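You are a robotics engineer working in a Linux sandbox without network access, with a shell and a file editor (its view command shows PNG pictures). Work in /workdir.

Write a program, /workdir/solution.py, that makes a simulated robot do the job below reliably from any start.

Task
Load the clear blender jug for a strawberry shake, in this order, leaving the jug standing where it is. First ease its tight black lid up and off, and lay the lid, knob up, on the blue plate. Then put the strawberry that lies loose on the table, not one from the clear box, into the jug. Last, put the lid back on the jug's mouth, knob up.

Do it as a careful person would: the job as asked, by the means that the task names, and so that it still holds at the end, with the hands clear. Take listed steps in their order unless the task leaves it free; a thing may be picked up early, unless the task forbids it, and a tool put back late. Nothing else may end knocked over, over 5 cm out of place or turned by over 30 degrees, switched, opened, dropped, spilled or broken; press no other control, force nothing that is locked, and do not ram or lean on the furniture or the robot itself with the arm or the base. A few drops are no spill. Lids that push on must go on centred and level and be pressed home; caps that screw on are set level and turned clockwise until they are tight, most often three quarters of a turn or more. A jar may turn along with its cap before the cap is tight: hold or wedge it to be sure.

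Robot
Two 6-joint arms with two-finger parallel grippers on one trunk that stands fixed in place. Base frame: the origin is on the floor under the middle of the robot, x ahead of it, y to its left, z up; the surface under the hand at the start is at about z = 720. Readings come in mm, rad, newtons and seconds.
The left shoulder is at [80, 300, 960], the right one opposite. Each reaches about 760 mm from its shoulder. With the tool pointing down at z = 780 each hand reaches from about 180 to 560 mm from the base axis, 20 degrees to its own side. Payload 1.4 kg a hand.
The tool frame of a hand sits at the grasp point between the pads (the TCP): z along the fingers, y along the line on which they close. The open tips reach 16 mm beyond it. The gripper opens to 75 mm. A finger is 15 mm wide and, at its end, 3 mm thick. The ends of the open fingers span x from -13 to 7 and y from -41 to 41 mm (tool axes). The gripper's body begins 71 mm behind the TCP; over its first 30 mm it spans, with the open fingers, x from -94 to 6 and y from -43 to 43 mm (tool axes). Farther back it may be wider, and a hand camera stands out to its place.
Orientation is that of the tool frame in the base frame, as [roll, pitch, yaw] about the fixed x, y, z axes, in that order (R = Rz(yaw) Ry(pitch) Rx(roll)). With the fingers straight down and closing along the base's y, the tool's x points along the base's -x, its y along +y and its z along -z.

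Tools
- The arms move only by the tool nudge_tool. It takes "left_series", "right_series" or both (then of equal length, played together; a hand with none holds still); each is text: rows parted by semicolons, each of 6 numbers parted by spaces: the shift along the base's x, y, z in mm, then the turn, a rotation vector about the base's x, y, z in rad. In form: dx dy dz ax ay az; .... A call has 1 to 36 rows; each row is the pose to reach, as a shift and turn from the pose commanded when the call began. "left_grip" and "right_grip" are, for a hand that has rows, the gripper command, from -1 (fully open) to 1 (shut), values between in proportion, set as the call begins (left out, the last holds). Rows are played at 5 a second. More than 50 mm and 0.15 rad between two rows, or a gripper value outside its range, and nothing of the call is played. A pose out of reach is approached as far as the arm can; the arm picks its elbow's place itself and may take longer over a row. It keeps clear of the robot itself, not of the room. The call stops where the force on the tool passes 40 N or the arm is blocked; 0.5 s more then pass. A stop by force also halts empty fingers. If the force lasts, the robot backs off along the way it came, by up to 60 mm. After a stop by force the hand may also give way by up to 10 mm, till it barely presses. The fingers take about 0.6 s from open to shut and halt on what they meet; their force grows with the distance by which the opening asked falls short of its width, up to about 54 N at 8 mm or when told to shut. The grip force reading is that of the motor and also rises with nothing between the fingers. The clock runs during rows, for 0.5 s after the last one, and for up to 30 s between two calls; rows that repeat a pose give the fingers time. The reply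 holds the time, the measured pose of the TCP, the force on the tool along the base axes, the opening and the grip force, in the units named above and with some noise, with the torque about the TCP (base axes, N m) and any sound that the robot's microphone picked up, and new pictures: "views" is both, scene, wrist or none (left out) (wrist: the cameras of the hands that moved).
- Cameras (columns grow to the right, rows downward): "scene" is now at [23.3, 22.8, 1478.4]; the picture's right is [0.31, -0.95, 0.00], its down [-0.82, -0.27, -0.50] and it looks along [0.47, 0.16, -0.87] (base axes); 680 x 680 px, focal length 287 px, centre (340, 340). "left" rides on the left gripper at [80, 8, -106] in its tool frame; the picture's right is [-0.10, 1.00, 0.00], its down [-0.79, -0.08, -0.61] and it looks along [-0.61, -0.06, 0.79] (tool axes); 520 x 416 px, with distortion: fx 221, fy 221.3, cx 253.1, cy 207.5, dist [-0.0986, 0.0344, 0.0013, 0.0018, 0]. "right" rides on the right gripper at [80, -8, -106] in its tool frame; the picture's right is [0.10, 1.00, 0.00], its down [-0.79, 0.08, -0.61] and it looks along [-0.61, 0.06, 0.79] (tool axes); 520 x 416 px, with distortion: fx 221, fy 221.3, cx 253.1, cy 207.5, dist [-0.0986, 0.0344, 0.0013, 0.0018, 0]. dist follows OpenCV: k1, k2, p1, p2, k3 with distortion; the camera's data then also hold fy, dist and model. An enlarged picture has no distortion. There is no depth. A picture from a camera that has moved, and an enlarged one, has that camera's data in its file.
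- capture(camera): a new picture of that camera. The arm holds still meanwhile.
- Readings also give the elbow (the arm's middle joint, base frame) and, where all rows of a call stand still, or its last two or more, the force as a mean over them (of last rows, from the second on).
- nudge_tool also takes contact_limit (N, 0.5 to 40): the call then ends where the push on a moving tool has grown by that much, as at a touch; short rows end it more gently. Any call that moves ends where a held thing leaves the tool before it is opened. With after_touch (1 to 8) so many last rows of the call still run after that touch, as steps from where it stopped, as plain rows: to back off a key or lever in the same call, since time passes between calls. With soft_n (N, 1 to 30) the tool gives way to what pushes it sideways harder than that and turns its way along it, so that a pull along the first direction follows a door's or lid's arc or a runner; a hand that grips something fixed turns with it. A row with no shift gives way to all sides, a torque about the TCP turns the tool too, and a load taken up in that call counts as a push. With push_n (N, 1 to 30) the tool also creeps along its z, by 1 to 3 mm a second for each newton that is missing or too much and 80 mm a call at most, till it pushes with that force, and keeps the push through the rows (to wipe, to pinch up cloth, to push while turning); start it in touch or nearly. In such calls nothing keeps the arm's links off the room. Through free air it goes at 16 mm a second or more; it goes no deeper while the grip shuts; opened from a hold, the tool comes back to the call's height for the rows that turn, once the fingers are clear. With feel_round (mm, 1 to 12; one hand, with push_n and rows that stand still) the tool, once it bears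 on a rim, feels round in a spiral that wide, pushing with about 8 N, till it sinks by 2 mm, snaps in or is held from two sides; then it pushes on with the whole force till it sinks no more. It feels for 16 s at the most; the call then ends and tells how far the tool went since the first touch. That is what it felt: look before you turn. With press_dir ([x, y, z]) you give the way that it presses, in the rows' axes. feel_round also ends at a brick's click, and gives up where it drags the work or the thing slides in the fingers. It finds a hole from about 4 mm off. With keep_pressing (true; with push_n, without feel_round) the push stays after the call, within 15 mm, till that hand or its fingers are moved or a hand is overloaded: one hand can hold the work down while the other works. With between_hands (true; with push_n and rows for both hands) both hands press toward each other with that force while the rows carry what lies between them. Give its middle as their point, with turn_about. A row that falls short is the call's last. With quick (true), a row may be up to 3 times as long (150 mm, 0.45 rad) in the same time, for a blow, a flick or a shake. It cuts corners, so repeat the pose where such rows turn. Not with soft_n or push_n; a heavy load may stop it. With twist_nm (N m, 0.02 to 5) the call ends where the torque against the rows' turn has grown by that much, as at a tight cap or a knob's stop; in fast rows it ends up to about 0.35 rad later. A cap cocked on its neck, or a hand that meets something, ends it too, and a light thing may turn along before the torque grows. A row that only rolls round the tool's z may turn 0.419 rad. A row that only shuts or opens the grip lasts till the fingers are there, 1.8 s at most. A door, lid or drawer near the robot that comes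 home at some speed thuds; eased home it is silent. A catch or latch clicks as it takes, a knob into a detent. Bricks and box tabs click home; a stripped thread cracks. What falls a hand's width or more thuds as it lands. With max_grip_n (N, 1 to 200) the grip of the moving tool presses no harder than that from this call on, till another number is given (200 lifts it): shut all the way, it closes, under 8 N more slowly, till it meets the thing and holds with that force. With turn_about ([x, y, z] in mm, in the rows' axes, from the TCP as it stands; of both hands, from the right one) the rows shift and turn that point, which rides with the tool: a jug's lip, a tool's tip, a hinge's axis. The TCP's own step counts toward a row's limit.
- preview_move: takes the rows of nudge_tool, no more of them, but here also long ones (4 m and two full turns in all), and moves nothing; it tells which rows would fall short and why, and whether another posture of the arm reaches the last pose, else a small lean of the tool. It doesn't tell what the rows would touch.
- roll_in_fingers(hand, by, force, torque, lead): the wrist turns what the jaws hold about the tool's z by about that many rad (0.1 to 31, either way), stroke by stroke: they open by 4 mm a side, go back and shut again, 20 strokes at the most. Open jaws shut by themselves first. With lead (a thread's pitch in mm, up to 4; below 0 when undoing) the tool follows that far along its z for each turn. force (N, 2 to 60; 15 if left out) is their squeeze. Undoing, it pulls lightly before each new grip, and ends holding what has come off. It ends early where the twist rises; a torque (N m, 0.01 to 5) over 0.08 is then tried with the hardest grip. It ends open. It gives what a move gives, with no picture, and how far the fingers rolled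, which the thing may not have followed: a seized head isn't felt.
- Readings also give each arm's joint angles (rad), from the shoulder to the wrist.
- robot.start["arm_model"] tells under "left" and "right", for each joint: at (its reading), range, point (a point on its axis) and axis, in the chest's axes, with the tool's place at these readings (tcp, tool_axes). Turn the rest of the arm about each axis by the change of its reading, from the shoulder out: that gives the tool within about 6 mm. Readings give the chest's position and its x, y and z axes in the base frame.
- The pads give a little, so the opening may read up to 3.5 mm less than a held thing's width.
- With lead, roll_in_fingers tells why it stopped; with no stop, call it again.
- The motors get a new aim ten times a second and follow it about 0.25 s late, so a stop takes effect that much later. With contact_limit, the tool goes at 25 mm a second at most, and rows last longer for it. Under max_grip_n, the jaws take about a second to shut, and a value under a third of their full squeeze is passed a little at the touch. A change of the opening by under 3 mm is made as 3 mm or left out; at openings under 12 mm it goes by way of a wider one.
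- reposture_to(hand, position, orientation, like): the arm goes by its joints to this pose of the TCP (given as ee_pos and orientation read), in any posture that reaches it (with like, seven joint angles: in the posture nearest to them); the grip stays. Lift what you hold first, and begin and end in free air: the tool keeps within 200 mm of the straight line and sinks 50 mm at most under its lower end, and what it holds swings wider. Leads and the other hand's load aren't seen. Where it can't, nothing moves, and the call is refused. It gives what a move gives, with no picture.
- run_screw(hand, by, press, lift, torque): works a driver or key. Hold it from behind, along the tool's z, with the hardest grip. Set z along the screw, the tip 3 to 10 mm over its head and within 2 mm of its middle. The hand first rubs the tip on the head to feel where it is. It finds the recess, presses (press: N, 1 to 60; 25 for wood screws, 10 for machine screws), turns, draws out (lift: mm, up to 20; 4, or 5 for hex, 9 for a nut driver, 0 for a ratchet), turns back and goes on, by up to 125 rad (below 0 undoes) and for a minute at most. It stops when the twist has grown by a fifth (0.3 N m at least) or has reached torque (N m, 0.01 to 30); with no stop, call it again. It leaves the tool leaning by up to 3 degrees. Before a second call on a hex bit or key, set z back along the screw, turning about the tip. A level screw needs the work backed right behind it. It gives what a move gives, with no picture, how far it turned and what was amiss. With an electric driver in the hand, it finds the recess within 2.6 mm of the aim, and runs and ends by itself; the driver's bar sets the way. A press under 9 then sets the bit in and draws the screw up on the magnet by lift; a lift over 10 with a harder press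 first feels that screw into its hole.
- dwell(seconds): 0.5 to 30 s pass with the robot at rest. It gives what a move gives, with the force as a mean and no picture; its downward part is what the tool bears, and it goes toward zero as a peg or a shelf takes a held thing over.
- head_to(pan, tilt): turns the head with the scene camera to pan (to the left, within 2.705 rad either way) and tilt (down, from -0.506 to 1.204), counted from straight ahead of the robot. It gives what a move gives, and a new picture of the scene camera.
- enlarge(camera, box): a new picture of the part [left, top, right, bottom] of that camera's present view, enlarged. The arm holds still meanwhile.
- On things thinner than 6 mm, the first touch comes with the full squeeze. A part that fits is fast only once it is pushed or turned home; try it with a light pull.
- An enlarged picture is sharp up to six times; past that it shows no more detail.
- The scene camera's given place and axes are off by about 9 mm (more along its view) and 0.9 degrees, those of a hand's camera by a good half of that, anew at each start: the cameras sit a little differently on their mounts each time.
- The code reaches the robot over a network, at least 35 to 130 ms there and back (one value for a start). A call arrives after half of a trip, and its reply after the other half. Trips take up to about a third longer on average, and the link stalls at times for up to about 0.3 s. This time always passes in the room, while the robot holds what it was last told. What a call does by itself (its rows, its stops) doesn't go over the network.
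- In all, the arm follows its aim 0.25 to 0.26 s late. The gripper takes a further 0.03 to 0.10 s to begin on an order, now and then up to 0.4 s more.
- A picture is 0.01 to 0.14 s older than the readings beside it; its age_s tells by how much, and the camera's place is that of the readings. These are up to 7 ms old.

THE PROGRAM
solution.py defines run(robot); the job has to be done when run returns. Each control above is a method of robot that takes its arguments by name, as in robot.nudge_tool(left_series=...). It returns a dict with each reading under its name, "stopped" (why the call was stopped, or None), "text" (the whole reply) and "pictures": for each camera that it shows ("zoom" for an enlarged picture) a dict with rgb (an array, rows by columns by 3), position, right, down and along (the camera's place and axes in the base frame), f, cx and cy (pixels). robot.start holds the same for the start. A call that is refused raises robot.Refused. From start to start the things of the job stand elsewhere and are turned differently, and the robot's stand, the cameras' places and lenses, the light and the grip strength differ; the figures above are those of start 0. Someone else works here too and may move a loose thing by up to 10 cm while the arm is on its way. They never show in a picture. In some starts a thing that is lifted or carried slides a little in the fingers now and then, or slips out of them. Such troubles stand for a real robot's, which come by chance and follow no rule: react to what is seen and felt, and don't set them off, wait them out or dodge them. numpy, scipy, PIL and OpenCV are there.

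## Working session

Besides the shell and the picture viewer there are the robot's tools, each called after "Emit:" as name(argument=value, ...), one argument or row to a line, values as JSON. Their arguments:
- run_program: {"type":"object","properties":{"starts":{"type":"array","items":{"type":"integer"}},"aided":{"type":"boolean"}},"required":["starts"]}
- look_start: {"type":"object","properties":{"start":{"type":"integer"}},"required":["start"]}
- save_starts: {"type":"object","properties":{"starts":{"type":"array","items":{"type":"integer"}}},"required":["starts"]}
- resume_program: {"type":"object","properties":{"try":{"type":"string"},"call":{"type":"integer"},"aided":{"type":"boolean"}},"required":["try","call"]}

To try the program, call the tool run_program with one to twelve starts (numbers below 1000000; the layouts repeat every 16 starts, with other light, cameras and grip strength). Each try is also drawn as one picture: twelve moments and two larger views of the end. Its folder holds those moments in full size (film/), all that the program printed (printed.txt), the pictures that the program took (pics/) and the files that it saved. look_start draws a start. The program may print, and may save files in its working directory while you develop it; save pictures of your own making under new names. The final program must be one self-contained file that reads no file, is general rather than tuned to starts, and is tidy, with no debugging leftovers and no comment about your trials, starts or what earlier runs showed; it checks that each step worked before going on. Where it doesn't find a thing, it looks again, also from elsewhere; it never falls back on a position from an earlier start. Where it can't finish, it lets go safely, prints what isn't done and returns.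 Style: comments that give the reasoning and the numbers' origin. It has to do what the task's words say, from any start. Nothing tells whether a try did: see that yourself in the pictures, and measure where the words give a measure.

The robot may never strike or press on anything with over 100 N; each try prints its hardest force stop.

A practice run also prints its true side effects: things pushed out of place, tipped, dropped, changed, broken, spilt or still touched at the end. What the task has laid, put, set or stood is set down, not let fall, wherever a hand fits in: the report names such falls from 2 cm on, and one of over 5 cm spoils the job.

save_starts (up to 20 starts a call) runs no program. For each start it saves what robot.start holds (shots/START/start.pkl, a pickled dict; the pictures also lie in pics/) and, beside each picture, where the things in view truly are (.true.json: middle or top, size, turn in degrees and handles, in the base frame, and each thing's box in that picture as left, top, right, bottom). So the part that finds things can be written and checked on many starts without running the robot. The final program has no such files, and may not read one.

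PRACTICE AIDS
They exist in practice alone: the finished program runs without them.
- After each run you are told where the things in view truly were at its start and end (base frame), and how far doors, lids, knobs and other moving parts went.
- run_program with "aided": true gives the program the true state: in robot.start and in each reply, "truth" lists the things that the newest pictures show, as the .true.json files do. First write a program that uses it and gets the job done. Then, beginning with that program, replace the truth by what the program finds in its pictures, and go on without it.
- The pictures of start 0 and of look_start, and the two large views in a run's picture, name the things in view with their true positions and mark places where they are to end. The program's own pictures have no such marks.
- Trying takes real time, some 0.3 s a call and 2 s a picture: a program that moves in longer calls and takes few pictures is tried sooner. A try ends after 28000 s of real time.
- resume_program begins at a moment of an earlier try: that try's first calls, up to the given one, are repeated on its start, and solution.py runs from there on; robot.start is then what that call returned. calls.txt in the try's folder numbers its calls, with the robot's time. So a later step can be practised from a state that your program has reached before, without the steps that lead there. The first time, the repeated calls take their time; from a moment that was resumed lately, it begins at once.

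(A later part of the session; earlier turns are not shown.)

```bash
cd /workdir && cat runs/012_start1/log.txt | cut -c1-220 | head -220; ls runs/012_start1/pics | head -80
```

```text
camera left [ 1.7 -2.8  2.1] 0.92
     #1 left hand out of reach, approached as far as the arm can: row 5 (row 5: joint 4 at its end (1 is at the shoulder); short by 4.0 mm and 0.0 rad)
left t 1.60 pos [ 394.5  296.9 1008. ] by [  0.    0.  127.9] f [-9.1 -0.2 -5.3] w 75.10 
left t 3.20 pos [ 262.7  400.6 1019.7] by [-134.5  103.1    7. ] f [ 2.  -1.1  1.3] w 75.10 
camera right [-13.7  -0.7  12.3] 0.94
     #3 right hand out of reach, approached as far as the arm can: row 5 (row 5: joint 4 at its end (1 is at the shoulder); short by 6.0 mm and 0.0 rad)
right t 4.80 pos [ 393.9 -302.7 1005.4] by [  0.    0.  129.5] f [-4.7 -0.6 -3.3] w 75.10 
right t 6.30 pos [ 261.7 -400.9 1019.5] by [-133.9  -97.3    9.6] f [ 3.4 -0.4  4.2] w 75.10 
  #5 capture scene | lid [518, 47, 932] t0 y112 | plate [487, 416, 730] t0 y113 | strawberry [615, -133, 742] t0 y8 | jug [509, 70, 823] t0 y112
  #6 enlarge scene | lid [518, 47, 932] t0 y112 | plate [487, 416, 730] t0 y113 | strawberry [615, -133, 742] t0 y8 | jug [509, 70, 823] t0 y112
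find lid [520.5  46.8 925. ] [515.7  45.3 930.4] [0.8 0.6] 0.96
  #7 capture scene | lid [518, 47, 932] t0 y112 | plate [487, 416, 730] t0 y113 | strawberry [615, -133, 742] t0 y8 | jug [509, 70, 823] t0 y112
  #8 enlarge scene | lid [518, 47, 932] t0 y112 | plate [487, 416, 730] t0 y113 | strawberry [615, -133, 742] t0 y8 | jug [509, 70, 823] t0 y112
find plate [490.1 422.2 720. ] [490.7 422.6 720. ] 0.61
  #9 enlarge scene | lid [518, 47, 932] t0 y112 | plate [487, 416, 730] t0 y113 | strawberry [615, -133, 742] t0 y8 | jug [509, 70, 823] t0 y112
seat [515.7  45.3 925. ] [0.8 0.6] foot [513.5  47.9 720. ] 0.74
right t 11.80 pos [ 490.6   25.3 1018.2] by [230.  428.1  -4.5] f [-5.1 -4.3 -2.6] w 75.10 
  #11 capture right | lid [518, 47, 932] t0 y112 | plate [487, 416, 730] t0 y113 | strawberry [615, -133, 742] t0 y8 | jug [509, 70, 823] t0 y112
hover [513.6  33.2 908. ] [-2.1  4.4] 0.93
gauge right [  6.3  -8.1 -14.6] [ 0.7 -4.8 -0.7]
right t 12.80 pos [ 492.8   28.6 1017.4] by [ 1.1  1.9 -3.2] f [-0.5 -0.4 -0.2] w 75.10 
right t 16.10 pos [ 260.1 -399.5 1008.8] by [-232.8 -428.6   -2.4] f [ 1.2 -1.6  1.4] w 75.10 
left t 19.70 pos [ 485.    65.5 1012.4] by [ 225.9 -340.1   -4.7] f [-3.4  2.3 -2.6] w 75.10 
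  #15 capture left | lid [518, 47, 932] t0 y112 | plate [487, 416, 730] t0 y113 | strawberry [615, -133, 742] t0 y8 | jug [509, 70, 823] t0 y112
hover [516.8  46.3 920.7] [0.2 1.4] 1.00
gauge left [ 3.3  0.6 -3.4] [-0.3 -1.3  0.3]
left t 20.60 pos [ 492.    58.7 1017.1] by [ 3.6 -5.   2.6] f [-3.9  2.8 -2.4] w 75.10 
left t 21.60 pos [ 492.1   59.  1016.8] by [-0.1  2.3 -2.1] f [-0.8  1.2 -0.1] w 75.10 
  #18 capture left | lid [518, 47, 932] t0 y112 | plate [487, 416, 730] t0 y113 | strawberry [615, -133, 742] t0 y8 | jug [509, 70, 823] t0 y112
hover [519.1  46.5 921.3] [-0.  -0.1] 0.94
left t 23.70 pos [510.3  49.8 978.6] by [ 21.7  -9.5 -38.1] f [-2.2  1.5 -0.6] w 75.10 
  #20 capture left | lid [518, 47, 932] t0 y112 | plate [487, 416, 730] t0 y113 | strawberry [615, -133, 742] t0 y8 | jug [509, 70, 823] t0 y112
near [519.4  48.2 921.9] [-0.1  0. ] 0.94 miss [-4.  -1.2 23.3]
left t 25.00 pos [515.3  48.2 967.8] by [  3.9   1.3 -13.4] f [ 2.6 -1.5  3.3] w 75.10 
  #22 capture left | lid [518, 47, 932] t0 y112 | plate [487, 416, 730] t0 y113 | strawberry [615, -133, 742] t0 y8 | jug [509, 70, 823] t0 y112
near [520.5  49.9 921.7] [-0.  -0.1] 0.81 miss [ 0.2 -4.8 12.8]
left t 26.40 pos [515.1  52.9 955.2] by [ -0.1   4.7 -12.7] f [-5.4  2.1 -0.7] w 75.10 
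  #24 capture left | lid [518, 47, 932] t0 y112 | plate [487, 416, 730] t0 y113 | strawberry [615, -133, 742] t0 y8 | jug [509, 70, 823] t0 y112
near [519.8  49.2 921.7] [ 0.1 -0.3] 0.77 miss [0.6 0.8 0.2]
left t 28.10 pos [515.8  53.8 955.5] by [0. 0. 0.] f [-1.9  0.3  0.4] w 50.00 
  #26 capture left | lid [519, 48, 932] t0 y112 | plate [487, 416, 730] t0 y113 | strawberry [615, -133, 742] t0 y8 | jug [509, 70, 823] t0 y112
held [520.8  50.6 921.7] [ 0.1 -0.4] 0.76 slid [1.  1.4 0.1] [-0. -0.]
left t 29.40 pos [513.   55.1 957.5] by [ 0.2  0.1 10. ] f [-4.9  2.3 -2.4] w 50.00 
left t 30.60 pos [515.7  54.5 964.1] by [ 3.  -1.2  9.9] f [ 2.1 -2.2  0.1] w 50.00 
left t 31.80 pos [515.8  54.2 966. ] by [ 0.3 -0.6  9.9] f [-2.7  0.  -4.1] w 50.00 
left t 32.90 pos [516.4  54.4 972.1] by [ 0.2 -0.3  9.9] f [-1.4 -0.3 -4.7] w 50.00 
left t 34.10 pos [517.3  53.2 982.9] by [-0.4 -0.5 10. ] f [ 0.4  0.5 -2.2] w 50.00 
  #32 enlarge scene | lid [521, 48, 959] t0 y112 | plate [487, 416, 730] t0 y113 | strawberry [615, -133, 742] t0 y8 | jug [509, 70, 823] t0 y112
ease [ 0.1 -0.1  0. ] 0.70 0.74
left t 35.20 pos [ 516.1   52.9 1016.5] by [-2.2 -0.3 32.1] f [-6.1  3.8 -5.5] w 50.00 
left t 38.40 pos [ 487.1  422.2 1017.2] by [-26.  373.8  -6. ] f [-6.2 -2.2 -3.8] w 50.00 
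left t 40.50 pos [492.8 428.9 827.7] by [   3.     4.5 -197.7] f [-3.6 -1.9  0.2] w 50.00 
  #36 capture left | lid [498, 429, 805] t1 y157 | plate [487, 416, 730] t0 y113 | strawberry [615, -133, 742] t0 y8 | jug [509, 70, 823] t0 y112
held [499.4 430.7 794.2] [-0.  -0.9] 0.83 slid [0.3 0.7 0.2] [-0.2  0.1]
  #37 enlarge scene | lid [498, 429, 805] t1 y157 | plate [487, 416, 730] t0 y113 | strawberry [615, -133, 742] t0 y8 | jug [509, 70, 823] t0 y112
plate [490.4 419.7 720. ] 0.46
head lid [500.9 431.5 800.8] [ 0.1 -0.8] 0.68 offset [-1.5 -0.7 -6.6] was [ 5.1  5.2 -3.3]
left t 42.70 pos [482.8 418.1 783.5] by [-10.  -11.8 -43.7] f [-1.5  1.2  0.6] w 50.00 
left t 43.80 pos [482.5 417.8 778.3] by [-0. -1. -6.] f [0.5 1.  2. ] w 50.00 
lower [-0.3  0.7 12.3] [-0.1 -0. ] 0.00
left t 45.00 pos [482.1 417.4 771.1] by [ 0.3 -0.7 -6. ] f [-0.9  0.4  1.5] w 50.00 
lower [-0.8  0.3  5.1] [-0.2  0.2] 0.00
left t 46.10 pos [484.1 417.1 767.9] by [ 0.7 -0.3 -6. ] f [-0.3  1.4  2.1] w 50.00 
lower [1.4 0.2 2. ] [ 0.2 -0.2] 0.00
left t 47.10 pos [486.2 417.4 767.6] by [-1.3 -0.  -3. ] f [0.6 0.9 3.6] w 50.00 
lower [3.9 0.5 1.7] [ 0.4 -0.8] 0.00
left t 48.00 pos [485.8 417.7 766.8] by [-7.8 -2.2 -7.8] f [-1.3 -1.2  6.6] w 50.00 
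lower [3.5 0.9 0.9] [ 0.5 -0.8] 1.50
left t 49.00 pos [485.6 417.5 766.5] by [-7.8 -2.2 -7.9] f [0.3 0.7 5.8] w 50.00 
lower [3.3 0.7 0.6] [ 0.5 -0.8] 3.00
left t 49.90 pos [485.9 417.3 766.6] by [7.8 2.2 7.8] f [-3.3 -1.   3.1] w 50.00 
left t 51.50 pos [484.  417.1 764.4] by [0. 0. 0.] f [-1.3  0.1  2.9] w 75.10 
left t 54.60 pos [482.3 421.8 993.6] by [  6.1   9.6 246.1] f [-1.6 -1.  -3.3] w 75.10 
left t 55.40 pos [ 490.1  427.8 1010.1] by [ 7.8  4.9 16.9] f [-0.1 -0.7 -1.9] w 75.10 
left t 57.10 pos [ 265.6  402.1 1024.7] by [-230.1  -27.8    4.9] f [ 1.9 -0.4  0.1] w 75.10 
  #50 capture scene | lid [491, 419, 746] t0 y157 | plate [487, 416, 730] t0 y112 | strawberry [615, -133, 742] t0 y8 | jug [509, 70, 823] t0 y112
  #51 enlarge scene | lid [491, 419, 746] t0 y157 | plate [487, 416, 730] t0 y112 | strawberry [615, -133, 742] t0 y8 | jug [509, 70, 823] t0 y112
find lid [492.9 423.9 739. ] [493.5 423.  740.6] [0.7 0.8] 0.88
  #52 capture scene | lid [491, 419, 746] t0 y157 | plate [487, 416, 730] t0 y112 | strawberry [615, -133, 742] t0 y8 | jug [509, 70, 823] t0 y112
  #53 enlarge scene | lid [491, 419, 746] t0 y157 | plate [487, 416, 730] t0 y112 | strawberry [615, -133, 742] t0 y8 | jug [509, 70, 823] t0 y112
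find plate [491.1 422.8 720. ] [490.7 422.6 720. ] 0.62
  #54 enlarge scene | lid [491, 419, 746] t0 y157 | plate [487, 416, 730] t0 y112 | strawberry [615, -133, 742] t0 y8 | jug [509, 70, 823] t0 y112
foot [0.1 0.  0. ] 0.72 0.74
handle 114.00
  #55 capture scene | lid [491, 419, 746] t0 y157 | plate [487, 416, 730] t0 y112 | strawberry [615, -133, 742] t0 y8 | jug [509, 70, 823] t0 y112
  #56 enlarge scene | lid [491, 419, 746] t0 y157 | plate [487, 416, 730] t0 y112 | strawberry [615, -133, 742] t0 y8 | jug [509, 70, 823] t0 y112
in jug 0 
  #57 enlarge scene | lid [491, 419, 746] t0 y157 | plate [487, 416, 730] t0 y112 | strawberry [615, -133, 742] t0 y8 | jug [509, 70, 823] t0 y112
find berry [ 615.3 -132.7  742. ] [ 620.  -132.   740.6] [6.5 8.2] 0.90
plan right [ 0.5 -0.  -0.9] 0.86 [ 0.7  0.1 -0.7]
right t 62.70 pos [ 619.  -143.6  979.4] by [362.4 259.  -33.4] f [-9.9 -4.  -2.9] w 69.90 
right t 65.20 pos [ 621.  -141.5  795.5] by [   3.5    3.1 -173.1] f [ 2.9  1.1 -1. ] w 69.90 
  #60 capture right | lid [491, 419, 746] t0 y157 | plate [487, 416, 730] t0 y112 | strawberry [615, -133, 742] t0 y8 | jug [509, 70, 823] t0 y112
SETBACK the strawberry has moved
left t 66.00 pos [ 257.4  398.4 1013.6] by [-5.6 -2.1 -9.7] f [0.6 0.5 2.2] w 75.10 
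right t 68.40 pos [ 629.8 -136.4  972.4] by [  1.5   1.  179.9] f [11.4  3.2  2.5] w 69.90 
     #63 right hand out of reach, approached as far as the arm can: row 2 (row 2: the arm can't take that pose from this posture; short by 12.0 mm and 0.0 rad)
right t 69.30 pos [ 624.5 -138.2 1007.2] by [ 0.   0.  42.6] f [ 4.8  1.6 -0.5] w 69.90 
right t 72.30 pos [ 261.1 -398.  1017.1] by [-364.5 -261.8    7.8] f [-3.2  2.4 -5.1] w 75.10 
  #65 enlarge scene | lid [491, 419, 746] t0 y157 | plate [487, 416, 730] t0 y112 | strawberry [615, -133, 742] t0 y8 | jug [509, 70, 823] t0 y112
foot [0. 0. 0.] 0.72 0.74
handle 114.00
  #66 capture scene | lid [491, 419, 746] t0 y157 | plate [487, 416, 730] t0 y112 | strawberry [615, -133, 742] t0 y8 | jug [509, 70, 823] t0 y112
  #67 enlarge scene | lid [491, 419, 746] t0 y157 | plate [487, 416, 730] t0 y112 | strawberry [615, -133, 742] t0 y8 | jug [509, 70, 823] t0 y112
in jug 0 
  #68 enlarge scene | lid [491, 419, 746] t0 y157 | plate [487, 416, 730] t0 y112 | strawberry [615, -133, 742] t0 y8 | jug [509, 70, 823] t0 y112
find berry [ 615.4 -132.7  742. ] [ 619.5 -131.9  741.2] [6.5 8.2] 0.93
plan right [ 0.5 -0.  -0.9] 0.86 [ 0.7  0.1 -0.7]
right t 76.80 pos [ 618.  -141.8  984.6] by [360.9 257.6 -41.7] f [-6.9 -2.7 -1.8] w 69.90 
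right t 79.30 pos [ 618.5 -141.2  787.5] by [   4.     1.4 -177.7] f [ 6.5  2.1 -3.1] w 69.90 
right t 80.30 pos [ 643.7 -133.7  848.2] by [ 3.5  0.8 19.4] f [ 0.  -0.3  3.3] w 69.90 
right t 81.60 pos [ 611.3 -144.5  783.6] by [-21.7  -6.7 -41.3] f [2.7 1.6 0.7] w 69.90 
SETBACK the right hand doesn't get to its place
left t 82.40 pos [ 256.8  399.1 1013.3] by [2.6 1.6 1.4] f [ 0.8 -1.4  0.6] w 75.10 
right t 84.90 pos [ 618.9 -142.3  956.3] by [ 10.7   4.1 191.8] f [-5.4 -1.6 -3.5] w 69.90 
right t 85.70 pos [ 618.1 -141.8  974.5] by [ 3.1  1.9 19.1] f [-11.2  -4.2  -6.1] w 69.90 
     #76 right hand out of reach, approached as far as the arm can: row 2 (row 2: the arm can't take that pose from this posture; short by 8.0 mm and 0.0 rad)
right t 86.70 pos [ 619.1 -141.3 1019.2] by [ 0.   0.  40.5] f [-2.4 -0.2  0.5] w 69.90 
right t 89.60 pos [ 260.4 -397.6 1012.5] by [-359.1 -258.7   -4.2] f [ 1.4  0.8 -1. ] w 75.10 
  #78 enlarge scene | lid [491, 419, 746] t0 y157 | plate [487, 416, 730] t0 y112 | strawberry [615, -133, 742] t0 y8 | jug [509, 70, 823] t0 y112
foot [0.1 0.  0. ] 0.70 0.74
handle 114.00
  #79 capture scene | lid [491, 419, 746] t0 y157 | plate [487, 416, 730] t0 y112 | strawberry [615, -133, 742] t0 y8 | jug [509, 70, 823] t0 y112
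  #80 enlarge scene | lid [491, 419, 746] t0 y157 | plate [487, 416, 730] t0 y112 | strawberry [615, -133, 742] t0 y8 | jug [509, 70, 823] t0 y112
in jug 0 
  #81 enlarge scene | lid [491, 419, 746] t0 y157 | plate [487, 416, 730] t0 y112 | strawberry [615, -133, 742] t0 y8 | jug [509, 70, 823] t0 y112
find berry [ 615.4 -132.7  742. ] [ 619.6 -132.   740.9] [6.4 8.5] 0.93
plan right [ 0.5 -0.  -0.9] 0.85 [ 0.7  0.1 -0.7]
right t 94.10 pos [ 619.6 -144.4  984.2] by [361.7 257.2 -37.1] f [-6.6 -2.7 -2.6] w 69.90 
right t 96.70 pos [ 622.6 -141.9  795.3] by [   2.5    4.  -177.6] f [ 8.6  2.1 -1.6] w 69.90 
  #84 capture right | lid [491, 419, 746] t0 y157 | plate [487, 416, 730] t0 y112 | strawberry [615, -133, 742] t0 y8 | jug [509, 70, 823] t0 y112
SETBACK the strawberry has moved
left t 97.50 pos [ 258.3  399.2 1013.7] by [3.2 0.9 1.7] f [-2.1 -0.1 -1.8] w 75.10 
right t 100.00 pos [ 627.6 -136.2  973. ] by [ -0.5   1.5 180.1] f [-6.4 -1.8 -3.9] w 69.90 
     #87 right hand out of reach, approached as far as the arm can: row 2 (row 2: the arm can't take that pose from this posture; short by 12.0 mm and 0.0 rad)
right t 101.00 pos [ 623.3 -137.7 1009.5] by [ 0.  0. 42.] f [ 1.4 -0.3  0.7] w 69.90 
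right t 104.00 pos [ 258.2 -396.9 1011.9] by [-363.3 -262.3    5.5] f [ 0.6  1.8 -4.9] w 75.10 
  #89 enlarge scene | lid [491, 419, 746] t0 y157 | plate [487, 416, 730] t0 y112 | strawberry [615, -133, 742] t0 y8 | jug [509, 70, 823] t0 y112
foot [ 0.1 -0.   0. ] 0.70 0.74
handle 114.00
  #90 capture scene | lid [491, 419, 746] t0 y157 | plate [487, 416, 730] t0 y112 | strawberry [615, -133, 742] t0 y8 | jug [509, 70, 823] t0 y112
  #91 enlarge scene | lid [491, 419, 746] t0 y157 | plate [487, 416, 730] t0 y112 | strawberry [615, -133, 742] t0 y8 | jug [509, 70, 823] t0 y112
in jug 0 
  #92 enlarge scene | lid [491, 419, 746] t0 y157 | plate [487, 416, 730] t0 y112 | strawberry [615, -133, 742] t0 y8 | jug [509, 70, 823] t0 y112
find berry [ 615.4 -132.7  742. ] [ 619.6 -131.9  740.9] [6.  8.2] 0.90
plan right [ 0.5 -0.  -0.9] 0.80 [ 0.7  0.1 -0.7]
right t 108.50 pos [ 621.4 -143.1  983.5] by [364.  256.5 -36.5] f [-7.7 -3.8 -3.6] w 69.90 
right t 111.20 pos [ 619.8 -143.   797.9] by [   0.8    2.7 -176.9] f [12.6  3.9 -1.8] w 69.90 
  #95 capture right | lid [491, 419, 746] t0 y157 | plate [487, 416, 730] t0 y112 | strawberry [615, -133, 742] t0 y8 | jug [509, 70, 823] t0 y112
see berry [ 611.8 -141.8  711.8] [1.6 9.3] 0.97
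right t 113.10 pos [ 611.1 -142.7  766. ] by [-12.3   0.9 -40.8] f [-15.5  -5.9   1.1] w 69.90 
  #97 capture right | lid [491, 419, 746] t0 y157 | plate [487, 416, 730] t0 y112 | strawberry [615, -133, 742] t0 y8 | jug [509, 70, 823] t0 y112
SETBACK the strawberry has moved
left t 113.90 pos [ 260.2  400.2 1014.7] by [1.7 0.8 1.3] f [-0.8 -0.9 -1.7] w 75.10 
right t 116.60 pos [ 625.  -136.6  961.5] by [ 11.1   2.3 209.4] f [-0.5  0.  -3.2] w 69.90 
right t 117.40 pos [ 621.8 -138.7  980.8] by [-2.8 -3.8 13.9] f [ 0.7  0.6 -1.1] w 69.90 
right t 120.30 pos [ 262.7 -401.3 1022.9] by [-361.8 -261.3   34.2] f [3.6 0.  2.8] w 75.10 
  #102 enlarge scene | lid [491, 419, 746] t0 y157 | plate [487, 416, 730] t0 y112 | strawberry [615, -133, 742] t0 y8 | jug [509, 70, 823] t0 y112
foot [ 0. -0.  0.] 0.72 0.74
handle 114.00
  #103 capture scene | lid [491, 419, 746] t0 y157 | plate [487, 416, 730] t0 y112 | strawberry [615, -133, 742] t0 y8 | jug [509, 70, 823] t0 y112
  #104 enlarge scene | lid [491, 419, 746] t0 y157 | plate [487, 416, 730] t0 y112 | strawberry [615, -133, 742] t0 y8 | jug [509, 70, 823] t0 y112
in jug 0 
  #105 enlarge scene | lid [491, 419, 746] t0 y157 | plate [487, 416, 730] t0 y112 | strawberry [615, -133, 742] t0 y8 | jug [509, 70, 823] t0 y112
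find berry [ 615.4 -132.7  742. ] [ 619.7 -131.9  740.9] [6.6 8.2] 0.90
plan right [ 0.5 -0.  -0.9] 0.88 [ 0.7  0.1 -0.7]
right t 124.80 pos [ 616.8 -142.2  975.8] by [359.5 260.9 -47.5] f [-12.5  -4.9  -3.7] w 69.90 
right t 127.40 pos [ 621.6 -140.3  801.3] by [   5.4    1.8 -169.2] f [10.6  2.6 -0.3] w 69.90 
  #108 capture right | lid [491, 419, 746] t0 y157 | plate [487, 416, 730] t0 y112 | strawberry [615, -133, 742] t0 y8 | jug [509, 70, 823] t0 y112
see berry [ 611.4 -142.5  711.5] [2.6 7.7] 0.93
right t 129.20 pos [ 605.1 -144.6  759.9] by [-14.4  -2.6 -44.5] f [-14.2  -5.2   1. ] w 69.90 
  #110 capture right | lid [491, 419, 746] t0 y157 | plate [487, 416, 730] t0 y112 | strawberry [615, -133, 742] t0 y8 | jug [509, 70, 823] t0 y112
SETBACK the strawberry has moved
left t 130.00 pos [ 261.2  400.4 1015.6] by [-0.2 -0.2  0.3] f [ 0.5 -0.2 -1.1] w 75.10 
right t 132.80 pos [ 627.3 -137.8  967.4] by [ 17.1   4.2 215.5] f [-7.2 -2.2 -4.6] w 69.90 
     #113 right hand out of reach, approached as far as the arm can: row 2 (row 2: the arm can't take that pose from this posture; short by 15.0 mm and 0.0 rad)
right t 133.70 pos [ 624.3 -139.  1003.9] by [ 0.   0.  47.6] f [2.6 0.6 0.2] w 69.90 
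right t 136.70 pos [ 260.2 -397.1 1013.2] by [-364.3 -261.    11.1] f [-1.2  2.1 -4.2] w 75.10 
  #115 enlarge scene | lid [491, 419, 746] t0 y157 | plate [487, 416, 730] t0 y112 | strawberry [615, -133, 742] t0 y8 | jug [509, 70, 823] t0 y112
foot [0.2 0.  0. ] 0.70 0.74
handle 114.00
  #116 capture scene | lid [491, 419, 746] t0 y157 | plate [487, 416, 730] t0 y112 | strawberry [615, -133, 742] t0 y8 | jug [509, 70, 823] t0 y112
  #117 enlarge scene | lid [491, 419, 746] t0 y157 | plate [487, 416, 730] t0 y112 | strawberry [615, -133, 742] t0 y8 | jug [509, 70, 823] t0 y112
in jug 0 
  #118 enlarge scene | lid [491, 419, 746] t0 y157 | plate [487, 416, 730] t0 y112 | strawberry [615, -133, 742] t0 y8 | jug [509, 70, 823] t0 y112
find berry [ 615.4 -132.7  742. ] [ 619.6 -131.9  741. ] [6.3 8.2] 0.90
plan right [ 0.5 -0.  -0.9] 0.83 [ 0.7  0.1 -0.7]
right t 141.20 pos [ 624.6 -142.5  987.6] by [362.  256.7 -37.8] f [-6.4 -2.6 -1. ] w 69.90 
right t 142.00 pos [ 621.3 -142.4  978.3] by [ -2.4   2.1 -12.2] f [5.7 1.7 3.2] w 69.90 
right t 144.60 pos [ 617. -141.  789.] by [   0.9    2.  -171.7] f [ 3.6  0.5 -1.4] w 69.90 
right t 145.50 pos [ 633.2 -135.9  828.4] by [ 5.2  0.6 17.6] f [-10.4  -4.2  -0.1] w 69.90 
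right t 146.70 pos [ 610.2 -143.3  781.8] by [-11.   -4.5 -21.8] f [ 9.5  2.6 -1.8] w 69.90 
SETBACK the right hand doesn't get to its place
left t 147.40 pos [ 261.3  401.6 1016.2] by [-1.2 -0.4 -0.6] f [ 2.2 -0.3  0.7] w 75.10 
right t 150.00 pos [ 628.5 -139.   968.3] by [ 12.    2.9 193.6] f [-5.3 -1.9 -4.3] w 69.90 
     #126 right hand out of reach, approached as far as the arm can: row 2 (row 2: the arm can't take that pose from this posture; short by 18.0 mm and 0.0 rad)
right t 150.90 pos [ 628.  -137.7 1024.8] by [ 0.   0.  46.7] f [-2.9 -1.1  0.2] w 69.90 
right t 154.00 pos [ 259.9 -399.7 1000.8] by [-368.  -262.3   -9.8] f [ 1.4  1.6 -1.9] w 75.10 
right t 154.70 pos [ 260.8 -399.8 1016.7] by [ 0.1 -0.3 14.2] f [ 2.7 -0.9  0.9] w 75.10 
  #129 enlarge scene | lid [491, 419, 746] t0 y157 | plate [487, 416, 730] t0 y112 | strawberry [615, -133, 742] t0 y8 | jug [509, 70, 823] t0 y112
foot [0.1 0.  0. ] 0.70 0.74
handle 114.00
  #130 capture scene | lid [491, 419, 746] t0 y157 | plate [487, 416, 730] t0 y112 | strawberry [615, -133, 742] t0 y8 | jug [509, 70, 823] t0 y112
  #131 enlarge scene | lid [491, 419, 746] t0 y157 | plate [487, 416, 730] t0 y112 | strawberry [615, -133, 742] t0 y8 | jug [509, 70, 823] t0 y112
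in jug 0 
  #132 enlarge scene | lid [491, 419, 746] t0 y157 | plate [487, 416, 730] t0 y112 | strawberry [615, -133, 742] t0 y8 | jug [509, 70, 823] t0 y112
find berry [ 615.3 -132.7  742. ] [ 619.6 -131.9  741. ] [6.2 8.3] 0.90
plan right [ 0.5 -0.  -0.9] 0.83 [ 0.7  0.1 -0.7]
right t 159.30 pos [ 621.6 -141.7  982.7] by [361.4 259.4 -41.3] f [10.5  2.6  4.3] w 69.90 
right t 162.00 pos [ 616.7 -141.9  796.8] by [   0.6    1.3 -176. ] f [1.9 0.3 0.7] w 69.90 
  #135 capture right | lid [491, 419, 746] t0 y157 | plate [487, 416, 730] t0 y112 | strawberry [615, -133, 742] t0 y8 | jug [509, 70, 823] t0 y112
see berry [ 612.1 -142.2  709.9] [2.1 7.4] 0.90
right t 163.90 pos [ 613.7 -141.9  764.9] by [ -8.8  -0.7 -41.6] f [-12.1  -3.3  -0.8] w 69.90 
  #137 capture right | lid [491, 419, 746] t0 y157 | plate [487, 416, 730] t0 y112 | strawberry [615, -133, 742] t0 y8 | jug [509, 70, 823] t0 y112
SETBACK the strawberry has moved
left t 164.70 pos [ 261.5  401.1 1016.3] by [-1.3 -1.6 -1.2] f [0.6 1.4 0.9] w 75.10 
right t 167.40 pos [ 622.1 -139.1  961.2] by [  8.5   1.5 210.5] f [-1.9 -1.8 -1.3] w 69.90 
right t 168.20 pos [ 621.9 -141.3  976.4] by [ 0.1 -1.3 14.2] f [-0.3 -0.6 -1.7] w 69.90 
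right t 171.10 pos [ 262.3 -400.6 1024.6] by [-361.9 -258.7   38.6] f [4.1 0.3 3.3] w 75.10 
left t 171.90 pos [ 261.1  399.8 1016.2] by [-1.5 -1.1 -1.3] f [1.6 0.1 0.9] w 75.10 
000_left.json
000_left.png
000_right.json
000_right.png
000_scene.json
000_scene.png
006_scene.json
006_scene.png
007_zoom.json
007_zoom.png
008_scene.json
008_scene.png
009_zoom.json
009_zoom.png
010_zoom.json
010_zoom.png
012_right.json
012_right.png
018_left.json
018_left.png
021_left.json
021_left.png
023_left.json
023_left.png
026_left.json
026_left.png
028_left.json
028_left.png
030_left.json
030_left.png
037_zoom.json
037_zoom.png
042_left.json
042_left.png
043_zoom.json
043_zoom.png
059_scene.json
059_scene.png
060_zoom.json
060_zoom.png
061_scene.json
061_scene.png
062_zoom.json
062_zoom.png
063_zoom.json
063_zoom.png
064_scene.json
064_scene.png
065_zoom.json
065_zoom.png
066_zoom.json
066_zoom.png
070_right.json
070_right.png
076_zoom.json
076_zoom.png
077_scene.json
077_scene.png
078_zoom.json
078_zoom.png
079_zoom.json
079_zoom.png
091_zoom.json
091_zoom.png
092_scene.json
092_scene.png
093_zoom.json
093_zoom.png
094_zoom.json
094_zoom.png
098_right.json
098_right.png
104_zoom.json
104_zoom.png
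105_scene.json
105_scene.png
106_zoom.json
106_zoom.png
107_zoom.json
107_zoom.png
```

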